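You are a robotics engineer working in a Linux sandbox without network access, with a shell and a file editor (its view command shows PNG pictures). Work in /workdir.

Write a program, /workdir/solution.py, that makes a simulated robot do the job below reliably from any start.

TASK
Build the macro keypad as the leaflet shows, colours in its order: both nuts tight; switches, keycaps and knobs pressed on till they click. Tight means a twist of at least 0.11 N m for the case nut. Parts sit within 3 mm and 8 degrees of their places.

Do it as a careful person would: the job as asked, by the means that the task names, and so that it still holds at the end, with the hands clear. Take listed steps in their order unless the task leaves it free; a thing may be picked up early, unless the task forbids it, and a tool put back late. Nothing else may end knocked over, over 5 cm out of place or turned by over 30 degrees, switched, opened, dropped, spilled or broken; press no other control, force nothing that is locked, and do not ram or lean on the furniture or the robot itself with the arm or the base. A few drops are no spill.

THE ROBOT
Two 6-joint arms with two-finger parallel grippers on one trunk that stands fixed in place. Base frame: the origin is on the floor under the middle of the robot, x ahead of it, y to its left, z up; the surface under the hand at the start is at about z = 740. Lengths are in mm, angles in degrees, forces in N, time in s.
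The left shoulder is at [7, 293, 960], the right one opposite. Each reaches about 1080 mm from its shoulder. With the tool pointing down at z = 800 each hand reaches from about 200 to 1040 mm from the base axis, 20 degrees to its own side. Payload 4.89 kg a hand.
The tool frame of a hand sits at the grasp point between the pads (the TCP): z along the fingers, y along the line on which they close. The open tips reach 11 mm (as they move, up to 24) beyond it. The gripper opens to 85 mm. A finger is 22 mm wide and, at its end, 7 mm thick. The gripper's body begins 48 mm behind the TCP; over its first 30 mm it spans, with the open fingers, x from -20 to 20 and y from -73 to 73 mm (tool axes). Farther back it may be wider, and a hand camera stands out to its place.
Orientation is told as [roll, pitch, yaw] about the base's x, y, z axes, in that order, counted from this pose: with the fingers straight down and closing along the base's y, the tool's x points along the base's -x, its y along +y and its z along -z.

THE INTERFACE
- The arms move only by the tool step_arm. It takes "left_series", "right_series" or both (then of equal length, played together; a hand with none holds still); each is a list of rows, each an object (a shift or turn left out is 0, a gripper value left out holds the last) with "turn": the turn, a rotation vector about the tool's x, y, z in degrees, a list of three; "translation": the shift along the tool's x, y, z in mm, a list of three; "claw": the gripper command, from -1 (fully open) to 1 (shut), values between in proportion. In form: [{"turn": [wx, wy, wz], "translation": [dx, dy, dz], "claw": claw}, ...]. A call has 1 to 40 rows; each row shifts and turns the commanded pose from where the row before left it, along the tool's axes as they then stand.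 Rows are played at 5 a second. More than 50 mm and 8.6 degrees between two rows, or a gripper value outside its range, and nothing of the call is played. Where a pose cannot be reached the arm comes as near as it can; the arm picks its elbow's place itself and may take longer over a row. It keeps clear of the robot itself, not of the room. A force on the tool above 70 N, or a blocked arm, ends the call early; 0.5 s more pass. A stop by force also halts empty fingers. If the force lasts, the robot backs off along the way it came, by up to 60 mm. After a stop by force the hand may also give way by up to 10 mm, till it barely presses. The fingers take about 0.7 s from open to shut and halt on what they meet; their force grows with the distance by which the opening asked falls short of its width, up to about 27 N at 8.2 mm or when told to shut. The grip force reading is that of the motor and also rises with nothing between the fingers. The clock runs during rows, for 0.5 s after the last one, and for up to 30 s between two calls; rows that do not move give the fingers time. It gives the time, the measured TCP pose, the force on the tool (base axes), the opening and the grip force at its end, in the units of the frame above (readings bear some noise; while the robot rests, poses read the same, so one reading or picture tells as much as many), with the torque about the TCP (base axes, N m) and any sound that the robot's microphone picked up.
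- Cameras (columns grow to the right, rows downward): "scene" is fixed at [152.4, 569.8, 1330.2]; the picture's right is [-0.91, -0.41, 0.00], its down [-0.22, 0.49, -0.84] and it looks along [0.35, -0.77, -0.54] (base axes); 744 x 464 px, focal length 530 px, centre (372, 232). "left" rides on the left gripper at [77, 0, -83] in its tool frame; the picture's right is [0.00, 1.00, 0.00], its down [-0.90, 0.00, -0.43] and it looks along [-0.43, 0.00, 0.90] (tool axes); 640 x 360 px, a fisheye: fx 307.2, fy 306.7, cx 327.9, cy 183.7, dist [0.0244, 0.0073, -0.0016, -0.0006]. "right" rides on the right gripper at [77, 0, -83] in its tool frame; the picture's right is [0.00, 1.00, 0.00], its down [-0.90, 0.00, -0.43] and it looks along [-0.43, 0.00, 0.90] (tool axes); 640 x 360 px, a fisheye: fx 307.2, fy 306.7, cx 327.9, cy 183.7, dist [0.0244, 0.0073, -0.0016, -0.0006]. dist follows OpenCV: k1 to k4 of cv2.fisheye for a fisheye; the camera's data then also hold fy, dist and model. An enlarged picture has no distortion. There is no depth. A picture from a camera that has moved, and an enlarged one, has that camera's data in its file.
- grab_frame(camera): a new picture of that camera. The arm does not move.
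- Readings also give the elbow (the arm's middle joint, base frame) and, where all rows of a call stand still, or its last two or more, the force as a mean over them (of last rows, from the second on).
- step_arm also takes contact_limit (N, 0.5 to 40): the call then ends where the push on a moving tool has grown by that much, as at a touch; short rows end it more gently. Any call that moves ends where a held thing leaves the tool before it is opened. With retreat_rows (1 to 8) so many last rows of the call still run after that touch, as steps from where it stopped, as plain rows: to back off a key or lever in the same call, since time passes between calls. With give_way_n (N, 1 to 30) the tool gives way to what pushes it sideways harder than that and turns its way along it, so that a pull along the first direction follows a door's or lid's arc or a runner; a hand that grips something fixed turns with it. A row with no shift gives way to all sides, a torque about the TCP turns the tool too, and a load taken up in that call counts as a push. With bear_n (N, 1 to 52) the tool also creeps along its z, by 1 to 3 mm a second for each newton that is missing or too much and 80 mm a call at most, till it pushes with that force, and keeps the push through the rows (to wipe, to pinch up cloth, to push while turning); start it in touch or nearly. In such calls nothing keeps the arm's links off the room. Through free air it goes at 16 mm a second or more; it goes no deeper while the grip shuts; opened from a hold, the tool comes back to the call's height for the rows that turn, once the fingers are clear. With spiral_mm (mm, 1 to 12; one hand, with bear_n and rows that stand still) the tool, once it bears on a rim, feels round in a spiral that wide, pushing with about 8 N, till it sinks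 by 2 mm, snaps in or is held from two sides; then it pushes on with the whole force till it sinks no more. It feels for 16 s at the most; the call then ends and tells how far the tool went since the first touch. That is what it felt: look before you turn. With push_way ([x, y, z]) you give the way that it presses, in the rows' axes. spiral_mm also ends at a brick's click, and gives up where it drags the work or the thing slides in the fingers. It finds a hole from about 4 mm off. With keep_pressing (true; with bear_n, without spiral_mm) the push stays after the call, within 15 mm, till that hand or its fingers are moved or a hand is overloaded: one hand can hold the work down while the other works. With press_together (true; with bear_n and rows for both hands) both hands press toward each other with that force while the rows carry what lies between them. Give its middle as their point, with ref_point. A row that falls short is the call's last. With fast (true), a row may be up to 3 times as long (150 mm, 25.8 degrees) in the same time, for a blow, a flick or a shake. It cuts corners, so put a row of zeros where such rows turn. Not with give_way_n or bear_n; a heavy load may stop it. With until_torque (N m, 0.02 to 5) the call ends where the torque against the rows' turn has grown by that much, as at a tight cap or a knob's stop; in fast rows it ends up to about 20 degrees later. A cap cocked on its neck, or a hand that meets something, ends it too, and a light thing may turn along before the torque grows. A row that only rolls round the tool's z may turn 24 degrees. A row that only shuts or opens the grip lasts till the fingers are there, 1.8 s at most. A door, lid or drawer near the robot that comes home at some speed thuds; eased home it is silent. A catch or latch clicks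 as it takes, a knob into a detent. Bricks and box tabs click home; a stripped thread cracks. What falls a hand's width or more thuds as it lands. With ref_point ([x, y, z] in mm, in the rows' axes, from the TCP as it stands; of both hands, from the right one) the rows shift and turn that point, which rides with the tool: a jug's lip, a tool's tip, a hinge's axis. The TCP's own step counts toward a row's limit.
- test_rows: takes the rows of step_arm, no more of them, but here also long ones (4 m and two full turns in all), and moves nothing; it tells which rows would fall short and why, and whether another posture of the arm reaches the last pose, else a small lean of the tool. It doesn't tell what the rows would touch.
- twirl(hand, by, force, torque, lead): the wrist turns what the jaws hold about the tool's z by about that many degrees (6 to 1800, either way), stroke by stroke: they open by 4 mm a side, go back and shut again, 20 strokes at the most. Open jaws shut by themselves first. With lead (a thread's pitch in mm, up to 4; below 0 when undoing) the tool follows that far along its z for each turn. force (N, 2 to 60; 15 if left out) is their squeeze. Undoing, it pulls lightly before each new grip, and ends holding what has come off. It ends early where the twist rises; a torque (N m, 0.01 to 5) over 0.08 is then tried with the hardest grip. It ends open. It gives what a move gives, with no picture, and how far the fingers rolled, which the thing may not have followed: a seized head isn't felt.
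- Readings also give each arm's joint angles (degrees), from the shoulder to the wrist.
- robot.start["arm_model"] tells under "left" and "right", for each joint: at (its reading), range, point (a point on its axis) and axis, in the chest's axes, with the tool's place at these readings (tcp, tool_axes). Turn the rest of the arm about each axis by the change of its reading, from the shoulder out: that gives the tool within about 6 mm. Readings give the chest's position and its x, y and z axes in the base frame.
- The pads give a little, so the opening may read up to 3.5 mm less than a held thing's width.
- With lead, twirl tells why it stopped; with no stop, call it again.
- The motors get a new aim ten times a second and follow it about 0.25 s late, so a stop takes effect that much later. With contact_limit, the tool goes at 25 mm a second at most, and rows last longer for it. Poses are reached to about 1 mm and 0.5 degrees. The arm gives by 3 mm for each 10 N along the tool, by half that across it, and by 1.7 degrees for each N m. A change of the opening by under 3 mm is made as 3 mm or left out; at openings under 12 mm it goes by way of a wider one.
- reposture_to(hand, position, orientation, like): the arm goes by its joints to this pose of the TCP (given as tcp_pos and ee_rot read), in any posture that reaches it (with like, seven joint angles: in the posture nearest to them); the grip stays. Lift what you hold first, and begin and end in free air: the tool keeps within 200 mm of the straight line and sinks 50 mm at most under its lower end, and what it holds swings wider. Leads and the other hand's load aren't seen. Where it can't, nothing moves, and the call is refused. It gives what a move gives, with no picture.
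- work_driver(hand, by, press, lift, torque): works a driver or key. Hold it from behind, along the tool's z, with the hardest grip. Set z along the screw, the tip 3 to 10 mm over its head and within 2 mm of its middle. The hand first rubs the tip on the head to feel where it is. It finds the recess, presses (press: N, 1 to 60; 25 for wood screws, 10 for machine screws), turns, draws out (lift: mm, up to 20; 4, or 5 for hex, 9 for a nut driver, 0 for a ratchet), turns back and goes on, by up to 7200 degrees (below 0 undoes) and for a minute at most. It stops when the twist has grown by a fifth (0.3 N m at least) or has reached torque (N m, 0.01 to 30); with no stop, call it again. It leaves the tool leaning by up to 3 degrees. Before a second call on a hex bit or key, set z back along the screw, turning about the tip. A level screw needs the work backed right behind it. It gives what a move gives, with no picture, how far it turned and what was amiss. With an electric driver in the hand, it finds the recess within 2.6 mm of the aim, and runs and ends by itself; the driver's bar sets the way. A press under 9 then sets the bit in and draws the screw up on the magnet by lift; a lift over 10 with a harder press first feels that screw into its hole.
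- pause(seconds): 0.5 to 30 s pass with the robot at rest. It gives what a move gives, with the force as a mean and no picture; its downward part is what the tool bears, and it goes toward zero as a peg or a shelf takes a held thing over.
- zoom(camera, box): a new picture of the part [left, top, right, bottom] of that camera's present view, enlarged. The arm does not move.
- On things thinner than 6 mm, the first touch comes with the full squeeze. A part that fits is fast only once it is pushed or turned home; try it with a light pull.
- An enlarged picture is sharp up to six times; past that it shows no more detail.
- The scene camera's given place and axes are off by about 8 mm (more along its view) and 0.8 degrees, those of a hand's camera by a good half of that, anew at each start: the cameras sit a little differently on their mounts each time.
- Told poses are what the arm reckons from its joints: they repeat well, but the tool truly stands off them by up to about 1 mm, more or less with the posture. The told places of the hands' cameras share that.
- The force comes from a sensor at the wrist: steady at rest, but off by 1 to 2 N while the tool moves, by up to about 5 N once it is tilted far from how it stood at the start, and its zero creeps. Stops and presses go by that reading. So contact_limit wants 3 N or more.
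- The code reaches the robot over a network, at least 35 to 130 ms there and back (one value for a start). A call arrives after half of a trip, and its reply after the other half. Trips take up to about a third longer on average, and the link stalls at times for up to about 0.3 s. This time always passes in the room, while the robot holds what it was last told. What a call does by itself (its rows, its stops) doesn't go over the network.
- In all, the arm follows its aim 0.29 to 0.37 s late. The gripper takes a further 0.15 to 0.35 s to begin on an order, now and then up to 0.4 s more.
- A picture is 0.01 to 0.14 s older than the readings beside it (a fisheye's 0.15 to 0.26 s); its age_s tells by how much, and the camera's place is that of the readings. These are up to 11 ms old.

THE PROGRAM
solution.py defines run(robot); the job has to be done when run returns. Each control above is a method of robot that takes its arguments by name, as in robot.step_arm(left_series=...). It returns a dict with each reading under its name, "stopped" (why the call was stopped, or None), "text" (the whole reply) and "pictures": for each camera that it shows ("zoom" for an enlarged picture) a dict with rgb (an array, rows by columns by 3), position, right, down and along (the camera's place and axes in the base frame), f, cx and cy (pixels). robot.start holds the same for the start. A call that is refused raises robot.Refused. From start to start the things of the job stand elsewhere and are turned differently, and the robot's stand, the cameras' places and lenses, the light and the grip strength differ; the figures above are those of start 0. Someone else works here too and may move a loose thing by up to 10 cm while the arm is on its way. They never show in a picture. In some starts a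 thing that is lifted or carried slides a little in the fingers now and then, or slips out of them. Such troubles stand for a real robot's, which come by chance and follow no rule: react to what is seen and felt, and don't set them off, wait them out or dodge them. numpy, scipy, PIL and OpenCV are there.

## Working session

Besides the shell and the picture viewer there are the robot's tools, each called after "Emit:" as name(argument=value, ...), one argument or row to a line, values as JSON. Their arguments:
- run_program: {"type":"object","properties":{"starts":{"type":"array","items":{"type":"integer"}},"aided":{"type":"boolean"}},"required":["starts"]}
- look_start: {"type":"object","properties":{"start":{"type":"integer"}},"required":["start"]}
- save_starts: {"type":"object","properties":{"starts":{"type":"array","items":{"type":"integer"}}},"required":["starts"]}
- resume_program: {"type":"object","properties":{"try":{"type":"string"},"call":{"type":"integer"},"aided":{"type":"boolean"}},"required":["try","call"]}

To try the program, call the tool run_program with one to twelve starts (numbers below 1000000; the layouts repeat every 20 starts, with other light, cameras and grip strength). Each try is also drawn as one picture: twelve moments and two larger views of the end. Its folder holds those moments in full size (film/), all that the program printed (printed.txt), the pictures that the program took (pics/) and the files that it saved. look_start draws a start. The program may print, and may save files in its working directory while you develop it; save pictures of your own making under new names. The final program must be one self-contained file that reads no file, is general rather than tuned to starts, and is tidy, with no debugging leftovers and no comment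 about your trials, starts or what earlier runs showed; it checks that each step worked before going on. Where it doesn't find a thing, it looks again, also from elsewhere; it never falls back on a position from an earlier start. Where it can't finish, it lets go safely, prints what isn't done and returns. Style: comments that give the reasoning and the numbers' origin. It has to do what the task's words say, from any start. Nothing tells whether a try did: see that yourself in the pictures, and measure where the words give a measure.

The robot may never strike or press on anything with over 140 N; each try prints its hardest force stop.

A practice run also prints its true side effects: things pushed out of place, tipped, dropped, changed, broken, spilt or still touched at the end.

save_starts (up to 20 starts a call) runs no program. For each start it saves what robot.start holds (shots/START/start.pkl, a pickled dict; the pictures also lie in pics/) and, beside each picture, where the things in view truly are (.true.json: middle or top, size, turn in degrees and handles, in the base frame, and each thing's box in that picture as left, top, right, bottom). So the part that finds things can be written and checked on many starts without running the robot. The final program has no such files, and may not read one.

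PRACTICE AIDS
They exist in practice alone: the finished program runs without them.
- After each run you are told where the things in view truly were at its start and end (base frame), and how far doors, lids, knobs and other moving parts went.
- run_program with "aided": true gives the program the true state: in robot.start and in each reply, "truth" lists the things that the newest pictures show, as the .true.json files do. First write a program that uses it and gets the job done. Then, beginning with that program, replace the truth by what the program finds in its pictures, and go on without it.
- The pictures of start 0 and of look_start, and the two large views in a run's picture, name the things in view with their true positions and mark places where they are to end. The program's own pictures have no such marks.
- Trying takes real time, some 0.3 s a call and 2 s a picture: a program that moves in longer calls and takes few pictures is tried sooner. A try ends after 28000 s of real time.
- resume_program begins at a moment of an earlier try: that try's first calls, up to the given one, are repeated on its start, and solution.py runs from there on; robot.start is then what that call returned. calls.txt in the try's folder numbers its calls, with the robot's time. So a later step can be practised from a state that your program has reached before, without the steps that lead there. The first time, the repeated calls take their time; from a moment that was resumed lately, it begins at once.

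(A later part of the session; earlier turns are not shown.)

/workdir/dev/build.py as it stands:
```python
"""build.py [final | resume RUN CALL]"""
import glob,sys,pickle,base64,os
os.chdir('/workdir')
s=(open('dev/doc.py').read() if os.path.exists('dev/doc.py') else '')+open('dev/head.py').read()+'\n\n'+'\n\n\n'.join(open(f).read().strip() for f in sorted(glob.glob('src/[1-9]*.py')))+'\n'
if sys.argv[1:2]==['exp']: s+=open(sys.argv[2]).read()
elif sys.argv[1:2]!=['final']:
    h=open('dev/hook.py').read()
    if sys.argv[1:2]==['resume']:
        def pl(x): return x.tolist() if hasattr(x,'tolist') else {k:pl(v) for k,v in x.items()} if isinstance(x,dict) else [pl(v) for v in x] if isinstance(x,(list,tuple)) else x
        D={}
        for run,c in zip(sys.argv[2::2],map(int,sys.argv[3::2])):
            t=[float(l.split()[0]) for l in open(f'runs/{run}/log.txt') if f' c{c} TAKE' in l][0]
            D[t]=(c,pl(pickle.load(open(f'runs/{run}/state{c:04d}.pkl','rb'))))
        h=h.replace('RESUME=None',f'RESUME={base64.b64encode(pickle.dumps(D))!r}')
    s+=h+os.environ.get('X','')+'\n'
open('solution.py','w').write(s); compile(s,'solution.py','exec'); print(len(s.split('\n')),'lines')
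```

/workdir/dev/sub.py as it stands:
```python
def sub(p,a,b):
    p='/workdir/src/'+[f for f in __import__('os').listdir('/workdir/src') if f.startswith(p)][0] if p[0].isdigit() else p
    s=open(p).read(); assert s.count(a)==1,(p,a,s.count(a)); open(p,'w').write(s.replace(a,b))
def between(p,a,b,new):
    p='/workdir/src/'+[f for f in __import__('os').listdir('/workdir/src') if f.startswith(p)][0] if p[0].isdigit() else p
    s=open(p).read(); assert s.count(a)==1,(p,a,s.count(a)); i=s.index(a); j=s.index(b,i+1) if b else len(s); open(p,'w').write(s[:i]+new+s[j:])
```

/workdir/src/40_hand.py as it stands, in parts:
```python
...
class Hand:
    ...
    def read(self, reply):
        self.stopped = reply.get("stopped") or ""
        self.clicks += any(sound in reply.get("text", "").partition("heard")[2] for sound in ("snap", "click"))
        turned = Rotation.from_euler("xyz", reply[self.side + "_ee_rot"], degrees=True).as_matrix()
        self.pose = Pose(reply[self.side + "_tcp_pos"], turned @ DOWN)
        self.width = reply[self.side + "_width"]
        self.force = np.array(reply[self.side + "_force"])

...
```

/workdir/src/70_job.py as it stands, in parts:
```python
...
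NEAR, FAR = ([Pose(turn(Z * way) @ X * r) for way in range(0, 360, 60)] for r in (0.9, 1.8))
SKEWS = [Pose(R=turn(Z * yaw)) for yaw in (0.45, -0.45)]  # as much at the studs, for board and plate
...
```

```bash
cd /workdir && cat src/70_job.py dev/hook.py dev/head.py
```

```text
# ---------------------------------------------------------------------------------------------
# The job.
# ---------------------------------------------------------------------------------------------

ATTEMPTS = 10  # for each part
NUT_TORQUE = 0.16  # N m: half as much again as the 0.11 asked for, for the sensor's error
CLICK_FORCES = (22, 33, 40)  # N: push fits take 6 to 30
# A part that sticks on its rim is tried again at these shifts, about as large as its play.
NEAR, FAR = ([Pose(turn(Z * way) @ X * r) for way in range(0, 360, 60)] for r in (0.9, 1.8))
SKEWS = [Pose(R=turn(Z * yaw)) for yaw in (0.45, -0.45)]  # as much at the studs, for board and plate


def steps(colours):
    """The leaflet's steps: each part's name, and its seat in the case's frame."""
    return ([(name, (*at, POCKET_Z)) for name, at in POCKETS.items()]
            + [("board", (0, 0, BOARD_Z)), ("plate", (0, 0, PLATE_Z))]
            + [("nut", (*at, PLATE_TOP)) for at in STUDS]
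            + [("switch", (*at, PLATE_Z)) for at in KEYS]
            + [(f"{colour} cap", (*at, PLATE_Z + 14.5)) for colour, at in zip(colours, KEYS)]
            + [("knob", (*at, PLATE_Z + 9.3)) for at in SHAFTS])


class Builder(Handler):
    def __init__(self, robot):
        super().__init__(robot)
        self.steps = steps(CAP_HUES)  # until the leaflet is read
        self.last_picture = None  # a hand, and its picture of the keypad as it stands

    def build(self):
        self.get_ready()
        self.survey()
        self.steps = steps(self.read_leaflet())
        for name, place in self.steps[len(self.bench.built):]:
            for attempt in range(1, ATTEMPTS + 1):
                try:
                    if attempt > 1:
                        self.empty_hands()
                        self.survey(attempt - 1)
                        self.look_for_stray(name)
                    self.build_in(name, Pose(place))
                    break
                except Trouble as trouble:
                    print(f"{name}, attempt {attempt}: {trouble}")
                    if attempt == ATTEMPTS:
                        raise

    def look_for_stray(self, name):
        """A small part that fell onto the keypad is hard to tell from those in it, but for the change."""
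        missing = self.bench.missing
        if missing and self.last_picture:
            hand, before = self.last_picture
            self.bench.add_stray(name if name in missing else missing[0], before, self.picture_keypad(hand))

    def build_in(self, name, seat):
        """Brings a part to its seat; first uncovers it or sets it right if need be."""
        bench = self.bench
        for _ in range(7):
            thing, grasp = self.choose(name, seat)
            grasp = grasp or self.plan_relay(thing) or self.plan_look(thing)
            self.approach(thing, grasp)
            if str(thing) == name and self.has_gone_in(thing, seat):
                return self.finish_off(thing, grasp.hand, seat)
            grasp = self.plan_direct(thing, seat)[0] if str(thing) == name else None
            if grasp:
                self.pick(thing, grasp)
                return self.put_in(grasp, seat)
            if not bench.lying_on(thing) and (self.misses_at(thing) % 4 == 3 or not self.relay(thing)):
                self.nudge(thing)
        raise Trouble(f"the {name} couldn't be brought into a good hold")

    def choose(self, name, seat):
        """The thing to take next, which may be one that is in the way, and a direct grasp if it has one."""
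        bench = self.bench
        if bench.uncovered:
            self.survey()
        found = ([thing for thing in bench.things if bench.over_keypad(thing.middle)]
                 or [thing for thing in bench.things if str(thing) == name]
                 or [thing for thing in bench.things if thing.kind is BOARD and thing.pose.p[2] > MAT_Z + 4])
        if not found:  # nor does the board lie on something that may be this part
            raise Trouble(f"no {name} is to be seen")
        plans = [(self.plan_direct(thing, seat) if str(thing) == name else (None, np.inf), thing) for thing in found]
        (grasp, _), thing = min(plans, key=lambda plan: plan[0][1])
        return next(((other, None) for other in bench.lying_on(thing)), (thing, grasp))

    def has_gone_in(self, thing, seat):
        """Whether a part that was let go or lost already sits in its seat, if not yet home."""
        off = thing.middle - (self.bench.keypad.pose * seat)(thing.kind.middle)
        askew = abs(wrap(thing.pose.yaw - self.bench.keypad.pose.yaw, 90))
        if thing.kind is CAP and (askew > 7 or askew > 4 and self.plan_direct(thing, seat)[0]):
            return False  # it sits on its stem at any turn, so it is better taken off again
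        if thing.kind in SMALL:
            return np.hypot(*off[:2]) < 3 and off[2] < FITTINGS[thing.kind].stop + 2.5 and thing.pose.tilt < 8
        return np.hypot(*off[:2]) < 3 and off[2] < 2.5 and abs(wrap(thing.pose.tilt, 180)) < 5

    def finish_off(self, thing, hand, seat):
        """Tightens or presses home a part that was found in its seat."""
        seat = min((seat * like for like in likenesses(thing.kind)),
                   key=lambda place: abs(wrap((self.bench.keypad.pose * place).yaw - thing.pose.yaw)))
        if thing.kind not in SMALL and np.linalg.norm(turn_vector((self.bench.keypad.pose * seat).R.T @ thing.pose.R)) > 90:
            print(f"The {thing} fell into its pocket the wrong way round, and the fingers can't get at it.")
        if thing.kind is NUT:
            grasp = self.plan_direct(thing, seat)[0]
            if grasp is None:
                raise Trouble("there is no room to turn the nut")
            hand = grasp.hand
            self.reach_for(thing, grasp)
            self.tighten(hand)
            hand.move(hand.aim.back(HOVER), step=20)
        self.bench.things.remove(thing)
        self.make_fast(hand, thing, seat, hand.clicks)

    def find_keypad(self, views, seat):
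        """Case and mat are loose, so the keypad is measured anew around each seat."""
        keypad = self.bench.keypad
        pose, quality = fit_keypad(self.bench.face, keypad.pose, views, keypad.pose(seat.p))
        if quality < 0.4:
            raise Trouble("the keypad isn't where it was")
        keypad.pose = pose

    def check_hold(self, hand):
        """Measures how the part sits in the fingers now."""
        kind, expected = hand.thing.kind, hand.pose * hand.hold
        views = self.views_of(hand, kind, expected)
        for view in views:
            view.blockers.pop()  # the part itself
        # The fingers fix the part along y, and square up one with wide flat sides better than a
        # picture could. A small part's tilt is only good to 2 degrees in one view.
        small = kind in SMALL
        turns = (1, 3, 1) if small else (3, 5, 3) if kind is BOARD else (0, 5, 0)
        firm, slid = (refine(kind, expected, views, (3, 0.5 if small else 1, z, *turns), (4, 3, 2, 1.2, 0.7, 0.5),
                             hand.pose.R) for z in (0, 3))
        pose, quality = slid if slid[1] > firm[1] + 0.04 else firm  # one view tells little of depth
        shift = pose(kind.middle) - expected(kind.middle)
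        tilt = angle(pose.R[:, 2], expected.R[:, 2])
        hand.hold = hand.pose.inverse() * (expected.shifted(shift) if small and tilt < 4 else pose)
        if quality < 0.4 or np.linalg.norm(shift) > (4.5 if small else 8) or tilt > (5 if small else 8):
            raise Trouble(f"the {hand.thing} has slid in the fingers")

    def find_shaft(self, views, seat):
        """A knob's seat: the board has play, so a shaft stands up to 0.8 mm off its hole in the plate."""
        keypad = self.bench.keypad.pose
        starts = [keypad * Pose(seat.p * [1, 1, 0]) * shift for shift in [Pose()] + NEAR]
        pose, quality = max((refine(SHAFT, start, views, (1, 1, 0, 0, 0, 0), (1, 0.7, 0.5)) for start in starts),
                            key=lambda fit: fit[1])
        return Pose([*keypad.inverse()(pose.p)[:2], seat.p[2]], seat.R) if quality > 0.5 else seat

    def lower_into(self, hand, seat):
        """Lowers what is held onto a seat, and feels around it till the part goes in."""
        kind, fitting = hand.thing.kind, FITTINGS[hand.thing.kind]

        def tool(height, shift):
            return self.bench.keypad.pose * seat.shifted(Z * height) * shift * hand.hold.inverse()

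        long = kind.radius > 100
        lowest = fitting.stop - 1.5 * (kind in SMALL)
        inside = fitting.stop + min(2.4, (fitting.rim - fitting.stop) / 2)
        for shift in [Pose()] + NEAR + SKEWS * long + FAR:
            hand.feel_to(tool(fitting.rim + 4, shift), 5)
            goal = tool(lowest, shift)
            if lowest + hand.feel_to(goal, 2) > fitting.rim + 4:
                raise Trouble(f"something lies on the seat of the {hand.thing}")
            if kind in SMALL and lowest + hand.way_to(goal) > inside:
                hand.press(9)  # enough for a chamfer to draw the arm aside; at 12 N a knob slides in the fingers
            height = lowest + hand.way_to(goal)
            if height < inside:
                return
            if long and height < fitting.rim - 3:  # caught on one stud only, it tips in the fingers
                hand.move(hand.aim.back(fitting.rim + 25 - height), step=10)
                self.check_hold(hand)
            else:
                hand.move(hand.aim.back(fitting.rim + 4 - height))
        raise Trouble(f"the {hand.thing} doesn't go in")

    def put_in(self, grasp, seat):
        bench, hand, thing = self.bench, grasp.hand, grasp.hand.thing
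        kind, fitting = thing.kind, FITTINGS[thing.kind]
        seat = self.plan_seat(kind, grasp, seat)[0]
        if seat is None:
            raise Trouble(f"there is no room to bring the {thing} to its seat")

        def tool(aside, height):
            return bench.keypad.pose * seat.shifted([aside, 0, height]) * hand.hold.inverse()

        # A large part would hide the case, so it waits on the side away from the camera.
        aside = 0 if kind in SMALL else 60 if tool(0, 0).R[0, 0] < 0.5 else -60
        self.travel(hand, tool(aside, max(fitting.rim, SHAFT_TOP - seat.p[2]) + 30 + 5 * (kind in SMALL)))
        views = self.views_of(hand, kind, bench.keypad.pose * seat, 150)
        self.find_keypad(views, seat)
        self.check_hold(hand)
        if aside:  # it crosses the rim just above the pins, so that it would not fall far
            low = SHAFT_TOP + 7 - seat.p[2]
            hand.follow(hand.way(hand.aim, tool(aside, low)) + hand.way(tool(aside, low), tool(0, low), 30))
        clicks = hand.clicks
        self.lower_into(hand, self.find_shaft(views, seat) if kind is KNOB else seat)
        if kind is NUT:
            self.tighten(hand)
        else:
            if kind in (SWITCH, CAP) and hand.clicks == clicks:  # a knob would slide in the fingers first
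                hand.press(CLICK_FORCES[0])
            hand.let_go(3.5)
        hand.move(hand.aim.back(HOVER), step=20)
        self.make_fast(hand, thing, seat, clicks)

    def make_fast(self, hand, thing, seat, clicks):
        """Presses on a part that was let go unless it has clicked, and checks that it is home."""
        if thing.kind in (SWITCH, CAP, KNOB) and hand.clicks == clicks:
            self.check_seated(hand, thing, seat, FITTINGS[thing.kind].stop + 2)
            if not self.press_home(hand, thing.kind, seat):
                print(f"No click was heard from the {thing}.")
        self.check_seated(hand, thing, seat, 2.2)
        self.bench.add_built(thing, seat)
        self.last_picture = None
        if seat.p[2] >= PLATE_Z:
            self.last_picture = hand, self.picture_keypad(hand)

    def press_home(self, hand, kind, seat):
        """Presses on a part's top with the shut fingers; tells whether it clicked."""
        top = seat.p + Z * (kind.points[:, 2].max() + tip_depth(0))
        # Closed along the row of keys, the fingertips are narrower than the key pitch.
        tools = [self.bench.keypad.pose * Pose(top, turn(Z * yaw) @ DOWN) for yaw in (0, 180)]
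        tool = cheapest([(0, tool) for tool in tools], lambda tool: self.risk(hand, tool, 0))[0]
        if tool is None:
            raise Trouble(f"there is no room to press on the {kind.name}")
        clicks = hand.clicks
        self.travel(hand, tool.back(HOVER), 0)
        hand.move(tool.back(10), step=20)
        hand.feel_to(tool.back(-1), 2)
        for force in CLICK_FORCES:
            if hand.clicks == clicks:
                hand.press(force)
        hand.move(tool.back(HOVER - 15), step=20)
        hand.set_width(40)
        return hand.clicks > clicks

    def tighten(self, hand):
        """Screws the nut down its stud, 6 turns of 1 mm, till the twist has risen as asked."""
        hand.thing = None
        for _ in range(5):  # a call lasts a minute at most, which is about two and a half turns
            hand.read(hand.call("twirl", hand=hand.side, by=1800, force=15, torque=NUT_TORQUE, lead=1))
            hand.aim = hand.pose
            if "rose" in hand.stopped:
                return
            if "nothing" in hand.stopped:
                raise Trouble("the nut has come off its stud")
        raise Trouble("the nut doesn't get tight")

    def seat_error(self, hand, kind, seat):
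        """Looks at a seat: how far from it the part lies (infinite if it isn't seen there)."""
        keypad = self.bench.keypad
        views = self.views_of(hand, kind, keypad.pose * seat, 110 if kind.radius < 100 else None)
        if kind.radius < 100:
            self.find_keypad([view.behind(kind, keypad.pose * seat) for view in views], seat)
        expected = keypad.pose * seat
        pose, quality = refine(kind, expected, [view.behind(keypad.kind, keypad.pose) for view in views],
                               (0.5, 0.5, 3, 2, 2, 2), (3, 2, 1.2, 0.7, 0.5))
        there = quality > 0.35 and (kind in SMALL or looks_right(kind, pose, views))
        return np.linalg.norm(pose(kind.middle) - expected(kind.middle)) if there else np.inf

    def check_seated(self, hand, thing, seat, tolerance):
        """Looks at the part that was let go, in doubt also from straight above."""
        if self.seat_error(hand, thing.kind, seat) > tolerance:
            self.travel(hand, self.raised(hand, hand.aim * Pose((-55, 0, -15)), TRAVEL_Z))
            if self.seat_error(hand, thing.kind, seat) > tolerance + 0.8:
                raise Trouble(f"the {thing} isn't home")

    def empty_hands(self):
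        """Backs out of any touch, and sets down what is held."""
        for hand in self.hands:
            if hand.aim.p[2] < TRAVEL_Z - 20:
                hand.move(hand.aim.back(25), step=15)
            if hand.thing:
                grasp = Grasp(hand, hand.hold.inverse(), hand.width)
                self.set_down(hand, self.plan_setting_down(hand.thing, grasp, hand.pose.p))

    def abandon(self, hand):
        """Lowers what couldn't be brought to a free place onto whatever is under it, and parks."""
        if hand.thing:
            height = (hand.pose * hand.hold)(hand.thing.kind.points)[:, 2].min() - TABLE_Z
            hand.feel_to(hand.aim.shifted(-Z * height), 10)
            hand.let_go(6)
        self.park(hand)

    def withdraw(self):
        """Ends with the hands empty and clear, as far as they can be moved."""
        for step in [self.empty_hands] + [functools.partial(self.abandon, hand) for hand in self.hands]:
            try:
                step()
            except Trouble as trouble:
                print(trouble)


def run(robot):
    builder = Builder(robot)
    try:
        builder.build()
    except Trouble as trouble:
        left = [name for name, _ in builder.steps[len(builder.bench.built):]]
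        print(f"Stopped because {trouble}. Not built in: {', '.join(left)}.")
    builder.withdraw()


# ======== development hook (not part of the final program) ========
import pickle, time, traceback
np.set_printoptions(suppress=True,precision=2,linewidth=200)
Pose.__repr__=lambda s:f'{s.p.round(1)} y{s.yaw:.1f} t{s.tilt:.1f}'
EV=[]; NOW=[0.,0]; LOGF=open('log.txt','w'); NV=[0]
def say(*a): print(f'{NOW[0]:6.0f} c{NOW[1]}',*a,file=LOGF,flush=True)
class Spy:
    def __init__(s,r): s.r=r; s.start=r.start; s.Refused=r.Refused; s.prev=None
    def __getattr__(s,n):
        def f(**k):
            o=getattr(s.r,n)(**k); NOW[0]=o.get('time_s',NOW[0]); NOW[1]+=1; s.last=o
            if n=='zoom' and s.prev=='step_arm' and 32<NOW[1]<200 and SETTLE:
                pp=s.r.pause(seconds=0.6); o2=s.r.zoom(**k); NOW[1]+=2
                a,b=(x['pictures']['zoom']['rgb'].mean(2)[100:400,170:470].astype(np.float32) for x in (o,o2))
                say('   settle',np.round(cv2.phaseCorrelate(cv2.GaussianBlur(a,(0,0),1.5),cv2.GaussianBlur(b,(0,0),1.5),cv2.createHanningWindow((300,300),cv2.CV_32F))[0],1),np.array(pp[k['camera']+'_tcp_pos'])-s.moved[k['camera']+'_tcp_pos'],round(o['pictures']['zoom']['f'])); o=o2
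            s.prev=n
            if n=='step_arm': s.moved=o
            snd=[l for l in o['text'].split('\n') if 'heard' in l]
            if snd or (o['stopped'] and 'contact_limit' not in k) or n=='twirl': say('   !',n,o['stopped'],*snd,o.get('fingers rolled',''))
            return o
        return f
def wrap_(cls,name,after=None,before=None):
    f=getattr(cls,name)
    def g(s,*a,**k):
        b=before(s,*a,**k) if before else None
        r=f(s,*a,**k)
        if after: after(s,r,b,*a,**k)
        return r
    setattr(cls,name,g)
def _z(s,v,b,*a):
    v.id=NOW[1]; v.meta=dict(id=NOW[1],f=v.f,centre=v.centre,camera=(v.camera.p,v.camera.R),side=s.side,width=s.width,tool=(s.pose.p,s.pose.R),hand=s)
wrap_(Hand,'zoom',_z)
def pk(p): return (p.p,p.R)
def tk(t): return (t.kind.name,t.colour,pk(t.pose))
def vk(v):
    m=dict(v.meta); m['white']=m.pop('hand').white; m['blockers']=[(getattr(s,'name','fingers'),pk(p)) for s,p in v.blockers]; return m
B_=[None]
def event(tag,views,**k):
    b=B_[0].bench
    EV.append(dict(tag=tag,views=[vk(v) for v in views],built=[tk(t) for t in b.built],things=[tk(t) for t in b.things],keypad=pk(b.keypad.pose),mat=b.mat and pk(b.mat),leaflet=b.leaflet and pk(b.leaflet),**k))
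    pickle.dump(EV,open('events.pkl','wb'))
_refine=refine; _fs=fit_small; _fl=fit_large
def refine(shape,pose,views,freedom=FLAT,reaches=(2,1.2,.7,.5),axes=np.eye(3)):
    import sys; who=sys._getframe(1).f_code.co_name
    if who=='<genexpr>': who=sys._getframe(2).f_code.co_name
    r=_refine(shape,pose,views,freedom,reaches,axes)
    if who in('check_hold','seat_error','final_check'):
        d=r[0](shape.middle)-pose(shape.middle)
        say('  ',who,shape.name,f'q{r[1]:.2f}','d',d@axes,'rot',turn_vector(r[0].R@pose.R.T)@axes,*([r[0]] if who=='find_keypad' else []))
        event(who,views,kind=shape.name,start=pk(pose),result=pk(r[0]),quality=r[1],freedom=freedom,reaches=reaches,axes=axes)
    return r
def fit_small(kind,views,spot,floors,closely=False):
    t=time.time(); r=_fs(kind,views,spot,floors,closely)
    if closely:
        say('   fit',kind.name,r[0],f's{r[1]:.2f}','d',r[0](kind.middle)-spot,f'{time.time()-t:.1f}s'); event('fit_small',views,kind=kind.name,spot=spot,floors=floors,result=pk(r[0]),quality=r[1])
    return r
def fit_large(kind,pose,views,floors):
    r=_fl(kind,pose,views,floors); say('   fit',kind.name,r[0],f'q{r[1]:.2f}','d',r[0].p-pose.p); event('fit_large',views,kind=kind.name,start=pk(pose),floors=floors,result=pk(r[0]),quality=r[1]); return r
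_fk=fit_keypad
def fit_keypad(shape,pose,views,near):
    r=_fk(shape,pose,views,near); loc=pose.inverse()(near)
    say('   keypad',f'q{r[1]:.2f}','d',(r[0](loc)-near)[:2],r[0]); event('find_keypad',views,kind='face',start=pk(pose),near=near,result=pk(r[0]),quality=r[1]); return r
def _rb(s,views,middle): event('survey',views,middle=middle)
def _ra(s,r,b,views,middle):
    import collections
    say('survey',s.keypad.pose,dict(collections.Counter(str(t).split()[0][:3] for t in s.things)))
    im=(255*np.clip(s.map.rgb/255.,0,1)**.8).astype(np.uint8); im[np.abs(s.clutter)<1.1]=(255,0,255)
    for t in s.things+[s.keypad,Thing(MAT,s.mat),Thing(LEAFLET,s.leaflet)]:
        for u in s.map.project(t.kind.edges(t.pose,s.map)[0]): cv2.circle(im,tuple(np.round(np.clip(u,-9999,9999)).astype(int)),0,(0,255,255),-1)
        if t.kind in SMALL: cv2.putText(im,f'{str(t)[:3]}{t.pose.tilt:.0f}',tuple(int(a) for a in s.map.project(t.middle)+[12,0]),0,.5,(255,255,0))
    cv2.imwrite(f'map{NOW[1]:04d}.jpg',im[:,:,::-1])
wrap_(Bench,'read',_ra,_rb)
wrap_(Mover,'read_leaflet',lambda s,r,b:say('leaflet',r))
wrap_(Hand,'calibrate',lambda s,r,b:say('calibrate',s.side,round(r,2),(MOUNT.inverse()*s.mount).p,s.white))
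wrap_(Hand,'feel_to',lambda s,r,b,goal,step:say('   feel left',round(r,1),'F',s.force,'off',s.pose.inverse()(goal.p)[:2],'stop' if s.stopped else '',*(['at',(B_[0].bench.keypad.pose.inverse()*s.pose*s.hold).p,s.side[0],round((s.pose*Pose(R=DOWN)).yaw)] if s.thing else [])))
wrap_(Hand,'press',lambda s,r,b,f:say('   press',f,'sank',round(b-s.pose.p[2],1),'F',s.force),lambda s,f:s.pose.p[2])
wrap_(Handler,'pick',lambda s,r,b,t,g:say('   picked w',g.hand.width),lambda s,t,g:say('  pick',t,g.hand.side,t.pose*g.tool*Pose(R=DOWN),'w',round(g.width,1),'gap',g.gap,'risk',round(s.risk(g.hand,t.pose*g.tool,g.width+2*g.gap),1)))
wrap_(Handler,'set_down',None,lambda s,h,t:say('  set down',h.thing,t*h.hold,'tool',t*Pose(R=DOWN)))
def _state(s):
    b=s.bench
    return dict(built=[tk(t) for t in b.built],keypad=pk(b.keypad.pose),hands=[(pk(h.mount),h.white) for h in s.hands])
wrap_(Builder,'finish_off',None,lambda s,t,h,seat:say('FINISH OFF',t))
wrap_(Builder,'build_in',None,lambda s,n,seat:(say('TAKE',n),pickle.dump(_state(s),open(f'state{NOW[1]:04d}.pkl','wb'))))
_ti=Trouble.__init__
def _t(s,*a): say('TROUBLE',*a); _ti(s,*a)
Trouble.__init__=_t
_bi=Builder.__init__
def _b(s,r): _bi(s,r); B_[0]=s
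Builder.__init__=_b
def _as(s,r,b,name,before,after):
    ch=cv2.GaussianBlur(np.minimum(np.linalg.norm(after/np.median(after/before)-before,axis=2),3),(0,0),5,borderType=cv2.BORDER_CONSTANT)
    say('   stray',name,s.missing,round(float(ch.max()),2),KEYPAD_FIELD[np.unravel_index(ch.argmax(),ch.shape)],len(s.things)-b)
    cv2.imwrite(f'diff{NOW[1]:04d}.png',np.clip(np.vstack([before**2,after**2,np.dstack([ch*80]*3)]),0,255)[:,:,::-1].astype(np.uint8))
wrap_(Bench,'add_stray',_as,lambda s,*a:len(s.things))
wrap_(Handler,'plan_nudge',lambda s,r,b,t:say('  NUDGE',t,t.pose,r and (r[0].side,r[1]*Pose(R=DOWN),r[2])))
def _fo(s,r,b,poses,width=None):
    d=np.linalg.norm(s.pose.p-poses[-1].p)
    if d>12: say('   SHORT',s.side,round(d),poses[-1].p.round(),s.pose.p.round())
wrap_(Hand,'follow',_fo)
_sw=fit_swivel
def fit_swivel(mount,shape,pose,views):
    r=_sw(mount,shape,pose,views); say('swivel',len(views),turn_vector(r[0].R@mount.R.T),f'q{r[1]:.2f}',pose); return r
DROPS={}
STOP=None; PER=1; DROPPED=[]
RNG=[None]
def _drop(s,r,b,hand):
    th=hand.thing; k=th.kind; key=k.name
    if not DROPS.get(key) or DROPPED.count(len(s.bench.built))>=PER: return
    DROPPED.append(len(s.bench.built))
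    if RNG[0] is None: RNG[0]=np.random.default_rng(int(abs(s.robot.start['right_tcp_pos'][0]*1000+hand.white[0]*1e6)))
    g=RNG[0]; DROPS[key]-=1; kp=s.bench.keypad.pose; cur=kp.inverse()*hand.aim*hand.hold
    if k in SMALL: p=cur.p+[g.normal(0,4),g.normal(0,8),-g.uniform(8,26)]; yaw=g.normal(0,8)
    else:
        high=g.random()<.35
        p=np.r_[g.uniform(-45,45),cur.p[1]+(g.uniform(-40,40) if high else 0),cur.p[2] if high else SHAFT_TOP+7]; yaw=g.normal(0,15)*high
    hand.move(kp*Pose(p,turn(Z*yaw)@cur.R)*hand.hold.inverse()); say('DROP',th,p,round(yaw))
    hand.thing=None; hand.set_width(min(85,hand.width+10)); raise Trouble('test drop')
wrap_(Builder,'check_hold',_drop)
_steps=steps
def steps(c): return _steps(c)[:STOP]
wrap_(Builder,'find_shaft',lambda s,r,b,v,seat:say('   shaft',(r.p-seat.p)[:2]))
SETTLE=False
RESUME=None
if RESUME:
    import base64; STS=pickle.loads(base64.b64decode(RESUME)); MORE=1
    KINDS={k.name:k for k in (WEIGHT,BATTERY,BOARD,PLATE)+SMALL}
    def _gr(s):
        global STOP
        NOW[1],ST=STS[min(STS,key=lambda t:abs(t-s.robot.start['time_s']))]; STOP=len(ST['built'])+MORE; say('RESUME',s.robot.start['time_s'],list(STS))
        for h,(m,w) in zip(s.hands,ST['hands']): h.mount,h.white=Pose(*m),np.array(w)
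        s.bench.keypad.pose=Pose(*ST['keypad'])
        for n,c,p in ST['built']: s.bench.add_built(Thing(KINDS[n],None,c),Pose(*p))
    Builder.get_ready=_gr
_run=run
def run(robot):
    t=time.time(); robot.start.setdefault('chest position',[0,0,960])
    try: _run(Spy(robot))
    except Exception: say(traceback.format_exc()); print('CRASH',traceback.format_exc()[-200:])
    finally: say('END built',len(B_[0].bench.built),'real',round(time.time()-t)); print('built',len(B_[0].bench.built),'sim',NOW[0])
import copy
import functools
import itertools
from typing import NamedTuple

import cv2
import numpy as np
from scipy.optimize import least_squares, linear_sum_assignment
from scipy.spatial import ConvexHull
from scipy.spatial.transform import Rotation
```

```bash
cd /workdir && export OMP_NUM_THREADS=1 OPENBLAS_NUM_THREADS=1 && X='STOP=5' python dev/build.py
```

```text
2259 lines
```

Emit:
run_program(
  starts=[21],
)

```text
start 21: the program ran to its end; ended at 222 s after 122 calls; force stops 0; side effects: mp weight is still touched; picture: runs/040_start21/film.png
truly, at the start (base frame, mm): brass weight middle [646.0, 117.0, 753.0], turned -56.0 degrees; battery pack middle [697.0, 309.0, 753.0], turned -45.0 degrees; circuit board middle [676.0, 210.0, 769.0], turned 96.0 degrees; switch plate middle [729.0, 3.0, 752.0], turned -90.0 degrees; case nut middle [647.0, -15.0, 756.0], turned 172.0 degrees; case nut middle [744.0, -232.0, 756.0], turned 95.0 degrees; keypad switch middle [582.0, 231.0, 757.0], turned -11.0 degrees; keypad switch middle [577.0, 276.0, 757.0], turned -101.0 degrees; keypad switch middle [481.0, 235.0, 757.0], turned -109.0 degrees; keypad switch middle [547.0, 189.0, 757.0], turned 118.0 degrees; keypad switch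 middle [421.0, 228.0, 749.0], turned -112.0 degrees; keypad switch middle [493.0, 288.0, 757.0], turned 14.0 degrees; red blank keycap middle [531.0, -191.0, 754.0], turned 148.0 degrees; orange blank keycap middle [509.0, -241.0, 754.0], turned 89.0 degrees; yellow blank keycap middle [557.0, -149.0, 754.0], turned -72.0 degrees; green blank keycap middle [462.0, -133.0, 751.0], turned -58.0 degrees
truly, at the end (base frame, mm): brass weight middle [559.0, 47.0, 796.0], turned -90.0 degrees; battery pack middle [697.0, 309.0, 753.0], turned -45.0 degrees; circuit board middle [417.0, 62.0, 751.0], turned 90.0 degrees; switch plate middle [729.0, 3.0, 752.0], turned -90.0 degrees; case nut middle [647.0, -15.0, 756.0], turned 172.0 degrees; case nut middle [744.0, -232.0, 756.0], turned 95.0 degrees; keypad switch middle [582.0, 231.0, 757.0], turned -11.0 degrees; keypad switch middle [577.0, 276.0, 757.0], turned -101.0 degrees; keypad switch middle [481.0, 235.0, 757.0], turned -109.0 degrees; keypad switch middle [547.0, 189.0, 757.0], turned 118.0 degrees; keypad switch middle [421.0, 228.0, 749.0], turned -112.0 degrees; keypad switch middle [493.0, 288.0, 757.0], turned 14.0 degrees; red blank keycap middle [531.0, -191.0, 754.0], turned 148.0 degrees; orange blank keycap middle [509.0, -241.0, 754.0], turned 89.0 degrees; yellow blank keycap middle [557.0, -149.0, 754.0], turned -72.0 degrees; green blank keycap middle [462.0, -133.0, 751.0], turned -58.0 degrees
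CRASH py", line 1974, in lower_into
    for shift in [Pose()] + NEAR + SKEWS * long + FAR:
                                   ~~~~~~^~~~~~
TypeError: can't multiply sequence by non-int of type 'numpy.bool'

built 0 sim 221.5
```

```bash
cd /workdir && export OMP_NUM_THREADS=1 OPENBLAS_NUM_THREADS=1 && python - <<'E'
exec(open('dev/sub.py').read())
sub('70','NEAR + SKEWS * long + FAR','NEAR + (SKEWS if long else []) + FAR')
E
cat runs/040_start21/log.txt | cut -c1-170 | head -40; X='STOP=5' python dev/build.py
```

```text
     9 c9 calibrate left 0.86 [-3.39  0.05 -2.5 ] [1.1  1.02 0.88]
    14 c14 calibrate right 0.92 [ 1.93 -8.13 -7.64] [1.09 1.03 0.88]
    33 c30 swivel 10 [ 0.01 -0.21 -0.01] q0.63 [557.9   3.4 748.2] y-0.0 t0.0
    59 c46 swivel 10 [-0.    0.41 -0.03] q0.48 [558.1   4.  748.2] y179.8 t0.0
    81 c68    fit board [676.7 211.  757.9] y-174.4 t1.4 q0.53 d [-1.02 -0.06  4.7 ]
    81 c68    fit plate [729.4   3.5 748.2] y-0.1 t0.0 q0.52 d [-0.12 -0.09 -0.  ]
    81 c68    fit battery [697.6 309.4 748.2] y45.2 t0.0 q0.59 d [-0.06 -0.06 -0.  ]
    81 c68    fit weight [646.8 117.5 748.2] y34.7 t0.0 q0.58 d [ 0.03  0.05 -0.  ]
    81 c68 survey [558.9   3.4 748.2] y0.1 t0.0 {'boa': 1, 'pla': 1, 'bat': 1, 'wei': 1, 'nut': 2, 'kno': 2, 'ora': 1, 'red': 1, 'yel': 1, 'swi': 6, 'whi': 1, 'blu': 1, '
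   118 c71 leaflet ['red', 'orange', 'yellow', 'green', 'blue', 'white']
   118 c71 TAKE weight
   127 c78    fit board [676.2 210.4 757.8] y-174.3 t1.0 q0.51 d [-0.5  -0.59 -0.05]
   127 c78   pick board left [672.3 256.3 793.3] y5.7 t1.0 w 6 gap 4 risk 4.3
   139 c80    feel left -0.2 F [-0.2  0.2  0.1] off [-0.03  0.42] 
   142 c82    picked w 5.6
   142 c82   set down board [417.9  63.  740.4] y-180.0 t0.0 tool [417.9 109.  775.7] y0.0 t0.0
   147 c84    feel left 0.5 F [-0.2  0.  -0.6] off [0.87 0.42]  at [-139.9    59.44    0.7 ] l 0
   149 c85    feel left 0.2 F [-0.1  0.  -0.4] off [-0.13  0.82]  at [-140.9    59.04   -7.9 ] l 0
   174 c110    fit board [418.1  62.5 740.2] y-179.8 t0.0 q0.55 d [  1.1    1.67 -13.  ]
   174 c110    fit plate [729.6   3.5 748.2] y-0.2 t0.0 q0.51 d [-0.72  0.11 -0.  ]
   174 c110    fit battery [697.5 309.1 748.2] y45.2 t0.0 q0.58 d [ 0.03 -0.04 -0.  ]
   174 c110    fit weight [646.4 117.5 748.2] y34.5 t0.0 q0.66 d [-0.03  0.08 -0.  ]
   174 c110 survey [559.    3.4 748.2] y0.1 t0.0 {'boa': 1, 'pla': 1, 'bat': 1, 'wei': 1, 'nut': 2, 'kno': 2, 'ora': 1, 'red': 1, 'yel': 1, 'swi': 6, 'whi': 1, 'blu': 1, 
   208 c114    fit weight [646.1 117.3 748.2] y34.4 t0.0 q0.67 d [-0.38 -0.22 -0.  ]
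   208 c114   pick weight left [650.2 120.1 771.2] y34.4 t0.0 w 56 gap 4 risk 3.2
   214 c116    feel left -0.1 F [-0.4 -0.1 -0.1] off [-0.4   0.09] 
   217 c118    picked w 56.0
   220 c120    keypad q0.76 d [-0.71 -0.16] [558.2   3.2 748.2] y-0.0 t0.0
   220 c121    check_hold weight q0.80 d [ 0.17  0.54 -0.  ] rot [ 0.    2.15 -0.  ]
   220 c121    check_hold weight q0.80 d [-0.66  0.05  1.08] rot [ 0.    1.35 -0.  ]
   222 c122 Traceback (most recent call last):
  File "solution.py", line 2255, in run
    try: _run(Spy(robot))
         ~~~~^^^^^^^^^^^^
  File "solution.py", line 2112, in run
    builder.build()
    ~~~~~~~~~~~~~^^
  File "solution.py", line 1857, in build
    self.build_in(name, Pose(place))
    ~~~~~~~~~~~~~^^^^^^^^^^^^^^^^^^^
2259 lines
```

Emit:
run_program(
  starts=[21],
)

```text
start 21: the program ran to its end; ended at 520 s after 221 calls; force stops 0; side effects: none; picture: runs/041_start21/film.png
truly, at the start (base frame, mm): brass weight middle [646.0, 117.0, 753.0], turned -56.0 degrees; battery pack middle [697.0, 309.0, 753.0], turned -45.0 degrees; circuit board middle [676.0, 210.0, 769.0], turned 96.0 degrees; switch plate middle [729.0, 3.0, 752.0], turned -90.0 degrees; case nut middle [647.0, -15.0, 756.0], turned 172.0 degrees; case nut middle [744.0, -232.0, 756.0], turned 95.0 degrees; keypad switch middle [582.0, 231.0, 757.0], turned -11.0 degrees; keypad switch middle [577.0, 276.0, 757.0], turned -101.0 degrees; keypad switch middle [481.0, 235.0, 757.0], turned -109.0 degrees; keypad switch middle [547.0, 189.0, 757.0], turned 118.0 degrees; keypad switch middle [421.0, 228.0, 749.0], turned -112.0 degrees; keypad switch middle [493.0, 288.0, 757.0], turned 14.0 degrees; red blank keycap middle [531.0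, -191.0, 754.0], turned 148.0 degrees; orange blank keycap middle [509.0, -241.0, 754.0], turned 89.0 degrees; yellow blank keycap middle [557.0, -149.0, 754.0], turned -72.0 degrees; green blank keycap middle [462.0, -133.0, 751.0], turned -58.0 degrees
truly, at the end (base frame, mm): brass weight middle [558.0, 48.0, 758.0], turned -90.0 degrees; battery pack middle [559.0, -43.0, 758.0], turned -90.0 degrees; circuit board middle [559.0, 3.0, 774.0], turned -90.0 degrees; switch plate middle [559.0, 2.0, 769.0], turned -90.0 degrees; case nut middle [566.0, 111.0, 781.0], turned 148.0 degrees; case nut middle [744.0, -232.0, 756.0], turned 95.0 degrees; keypad switch middle [582.0, 231.0, 757.0], turned -11.0 degrees; keypad switch middle [577.0, 276.0, 757.0], turned -101.0 degrees; keypad switch middle [481.0, 235.0, 757.0], turned -109.0 degrees; keypad switch middle [547.0, 189.0, 757.0], turned 118.0 degrees; keypad switch middle [421.0, 228.0, 749.0], turned -112.0 degrees; keypad switch middle [493.0, 288.0, 757.0], turned 14.0 degrees; red blank keycap middle [531.0, -191.0, 754.0], turned 148.0 degrees; orange blank keycap middle [509.0, -241.0, 754.0], turned 89.0 degrees; yellow blank keycap middle [557.0, -149.0, 754.0], turned -72.0 degrees; green blank keycap middle [462.0, -134.0, 751.0], turned -59.0 degrees
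built 5 sim 519.7
```

```bash
cd /workdir && grep -E "swivel|TROUBLE|feel left.*at|seat_error|check_hold" runs/041_start21/log.txt | cut -c1-150; awk 'length>120{print FILENAME":"FNR": "length}' src/*.py
```

```text
    34 c30 swivel 10 [-0.05 -0.25  0.06] q0.63 [558.1   3.4 748.2] y0.0 t0.0
    60 c46 swivel 10 [-0.06  0.39  0.01] q0.51 [558.3   3.3 748.2] y179.8 t0.0
   148 c84    feel left 0.6 F [-0.2 -0.1 -0.2] off [-0.23  0.64]  at [-139.09   58.47    0.37] l 0
   150 c85    feel left 1.1 F [0.2 0.1 2.5] off [0.17 0.94]  at [-138.69   58.11   -7.35] l 0
   219 c121    check_hold weight q0.75 d [-0.18  0.48 -0.  ] rot [-0.    2.33  0.  ]
   219 c121    check_hold weight q0.78 d [-0.91  0.14  0.93] rot [-0.    1.63  0.  ]
   223 c123    feel left -0.1 F [-0.2  0.4 -1.1] off [0.05 0.38]  at [ 0.   44.62 19.33] l 0
   225 c124    feel left 1.5 F [-0.1  0.3 -0.9] off [0.42 0.17] stop at [ 0.3  44.86 14.33] l 0
   227 c126    feel left 0.7 F [-0.5 -0.1 -2. ] off [-0.31  0.18]  at [ 0.5  44.82 20.13] l 0
   230 c128    feel left 2.1 F [-0.2  0.4  0.1] off [ 0.45 -0.31] stop at [ 1.28 45.2  14.92] l 0
   232 c130    feel left -0.1 F [-0.3 -0.5 -1.9] off [0.4  0.36]  at [ 0.88 45.34 19.32] l 0
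   234 c131    feel left 1.4 F [-0.9 -0.4 -0.5] off [ 0.07 -0.04] stop at [ 0.48 45.74 14.22] l 0
   237 c133    feel left 0.7 F [-0.3 -0.3 -1.5] off [0.14 0.16]  at [-0.32 45.54 20.12] l 0
   238 c134    feel left -0.1 F [-0.1 -0.6 -1.6] off [ 0.21 -0.34]  at [-0.22 46.04 12.72] l 0
   242 c137    seat_error weight q0.89 d [-0.08  0.41 -0.87] rot [ 0.21 -0.39  0.19]
   259 c148    check_hold battery q0.79 d [-0.19 -0.03  0.  ] rot [-0.   -0.37  0.  ]
   259 c148    check_hold battery q0.81 d [-0.65  0.04  0.63] rot [-0. -1.  0.]
   263 c150    feel left -0.2 F [-0.4  0.2  0.1] off [0.62 0.22]  at [  0.69 -45.13  19.2 ] l 0
   265 c151    feel left -0.3 F [-0.2 -0.1  0.3] off [0.22 0.81]  at [  0.16 -45.81  12.5 ] l 0
   267 c154    seat_error battery q0.81 d [ 0.1  -0.23  0.18] rot [ 0.29 -0.23  0.42]
   291 c169    check_hold board q0.57 d [-0.58  0.45  0.  ] rot [0.22 1.32 0.42]
   291 c169    check_hold board q0.63 d [-1.04  0.23  0.89] rot [-0.23  0.79  0.04]
   294 c171    feel left 0.5 F [-0.2 -0.1 -0.2] off [0.5  0.07]  at [-0.45  0.05 37.69] l -180
   298 c172    feel left -0.4 F [-0.5 -0.3  0. ] off [ 0.19 -0.23]  at [-0.15 -0.32 15.21] l -180
   301 c176    seat_error board q0.71 d [-0.02  0.17  0.22] rot [-0.28 -1.54  0.12]
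   322 c191    check_hold plate q0.69 d [0.39 0.02 0.  ] rot [0.   0.23 0.  ]
   322 c191    check_hold plate q0.72 d [0.11 0.08 0.46] rot [0.   0.07 0.  ]
   326 c193    feel left 0.1 F [-0.1 -0.4 -1.7] off [-0.51 -0.11]  at [ 0.02  0.56 37.3 ] l -90
   328 c194    feel left 1.2 F [-0.9 -0.1 -2.4] off [-0.4   0.19] stop at [-0.19  0.29 20.6 ] l -90
   331 c198    seat_error plate q0.72 d [ 0.12 -0.35 -1.78] rot [-0.48  0.55 -0.08]
   349 c211    check_hold nut q0.85 d [ 0.46 -0.03  0.  ] rot [-0.02  0.3   0.02]
   349 c211    check_hold nut q0.87 d [-0.09  0.01  0.77] rot [-0.01  0.52  0.02]
   352 c212    feel left -0.1 F [-0.5 -0.1 -0.2] off [0.75 0.06]  at [  8.65 107.77  37.1 ] l -15
   354 c213    feel left 1.6 F [0.2 0.  0.1] off [-0.29  0.44] stop at [  7.55 107.66  31.1 ] l -15
   514 c218    seat_error nut q0.85 d [-0.16 -0.05 -0.98] rot [ 0.27  0.47 -0.14]
src/30_things.py:41: 121
src/30_things.py:53: 124
src/30_things.py:67: 122
src/30_things.py:70: 128
src/35_finding.py:105: 122
src/35_finding.py:235: 126
src/50_bench.py:172: 122
src/55_moving.py:32: 124
src/60_handling.py:146: 122
src/60_handling.py:235: 121
src/60_handling.py:292: 127
src/70_job.py:99: 124
```

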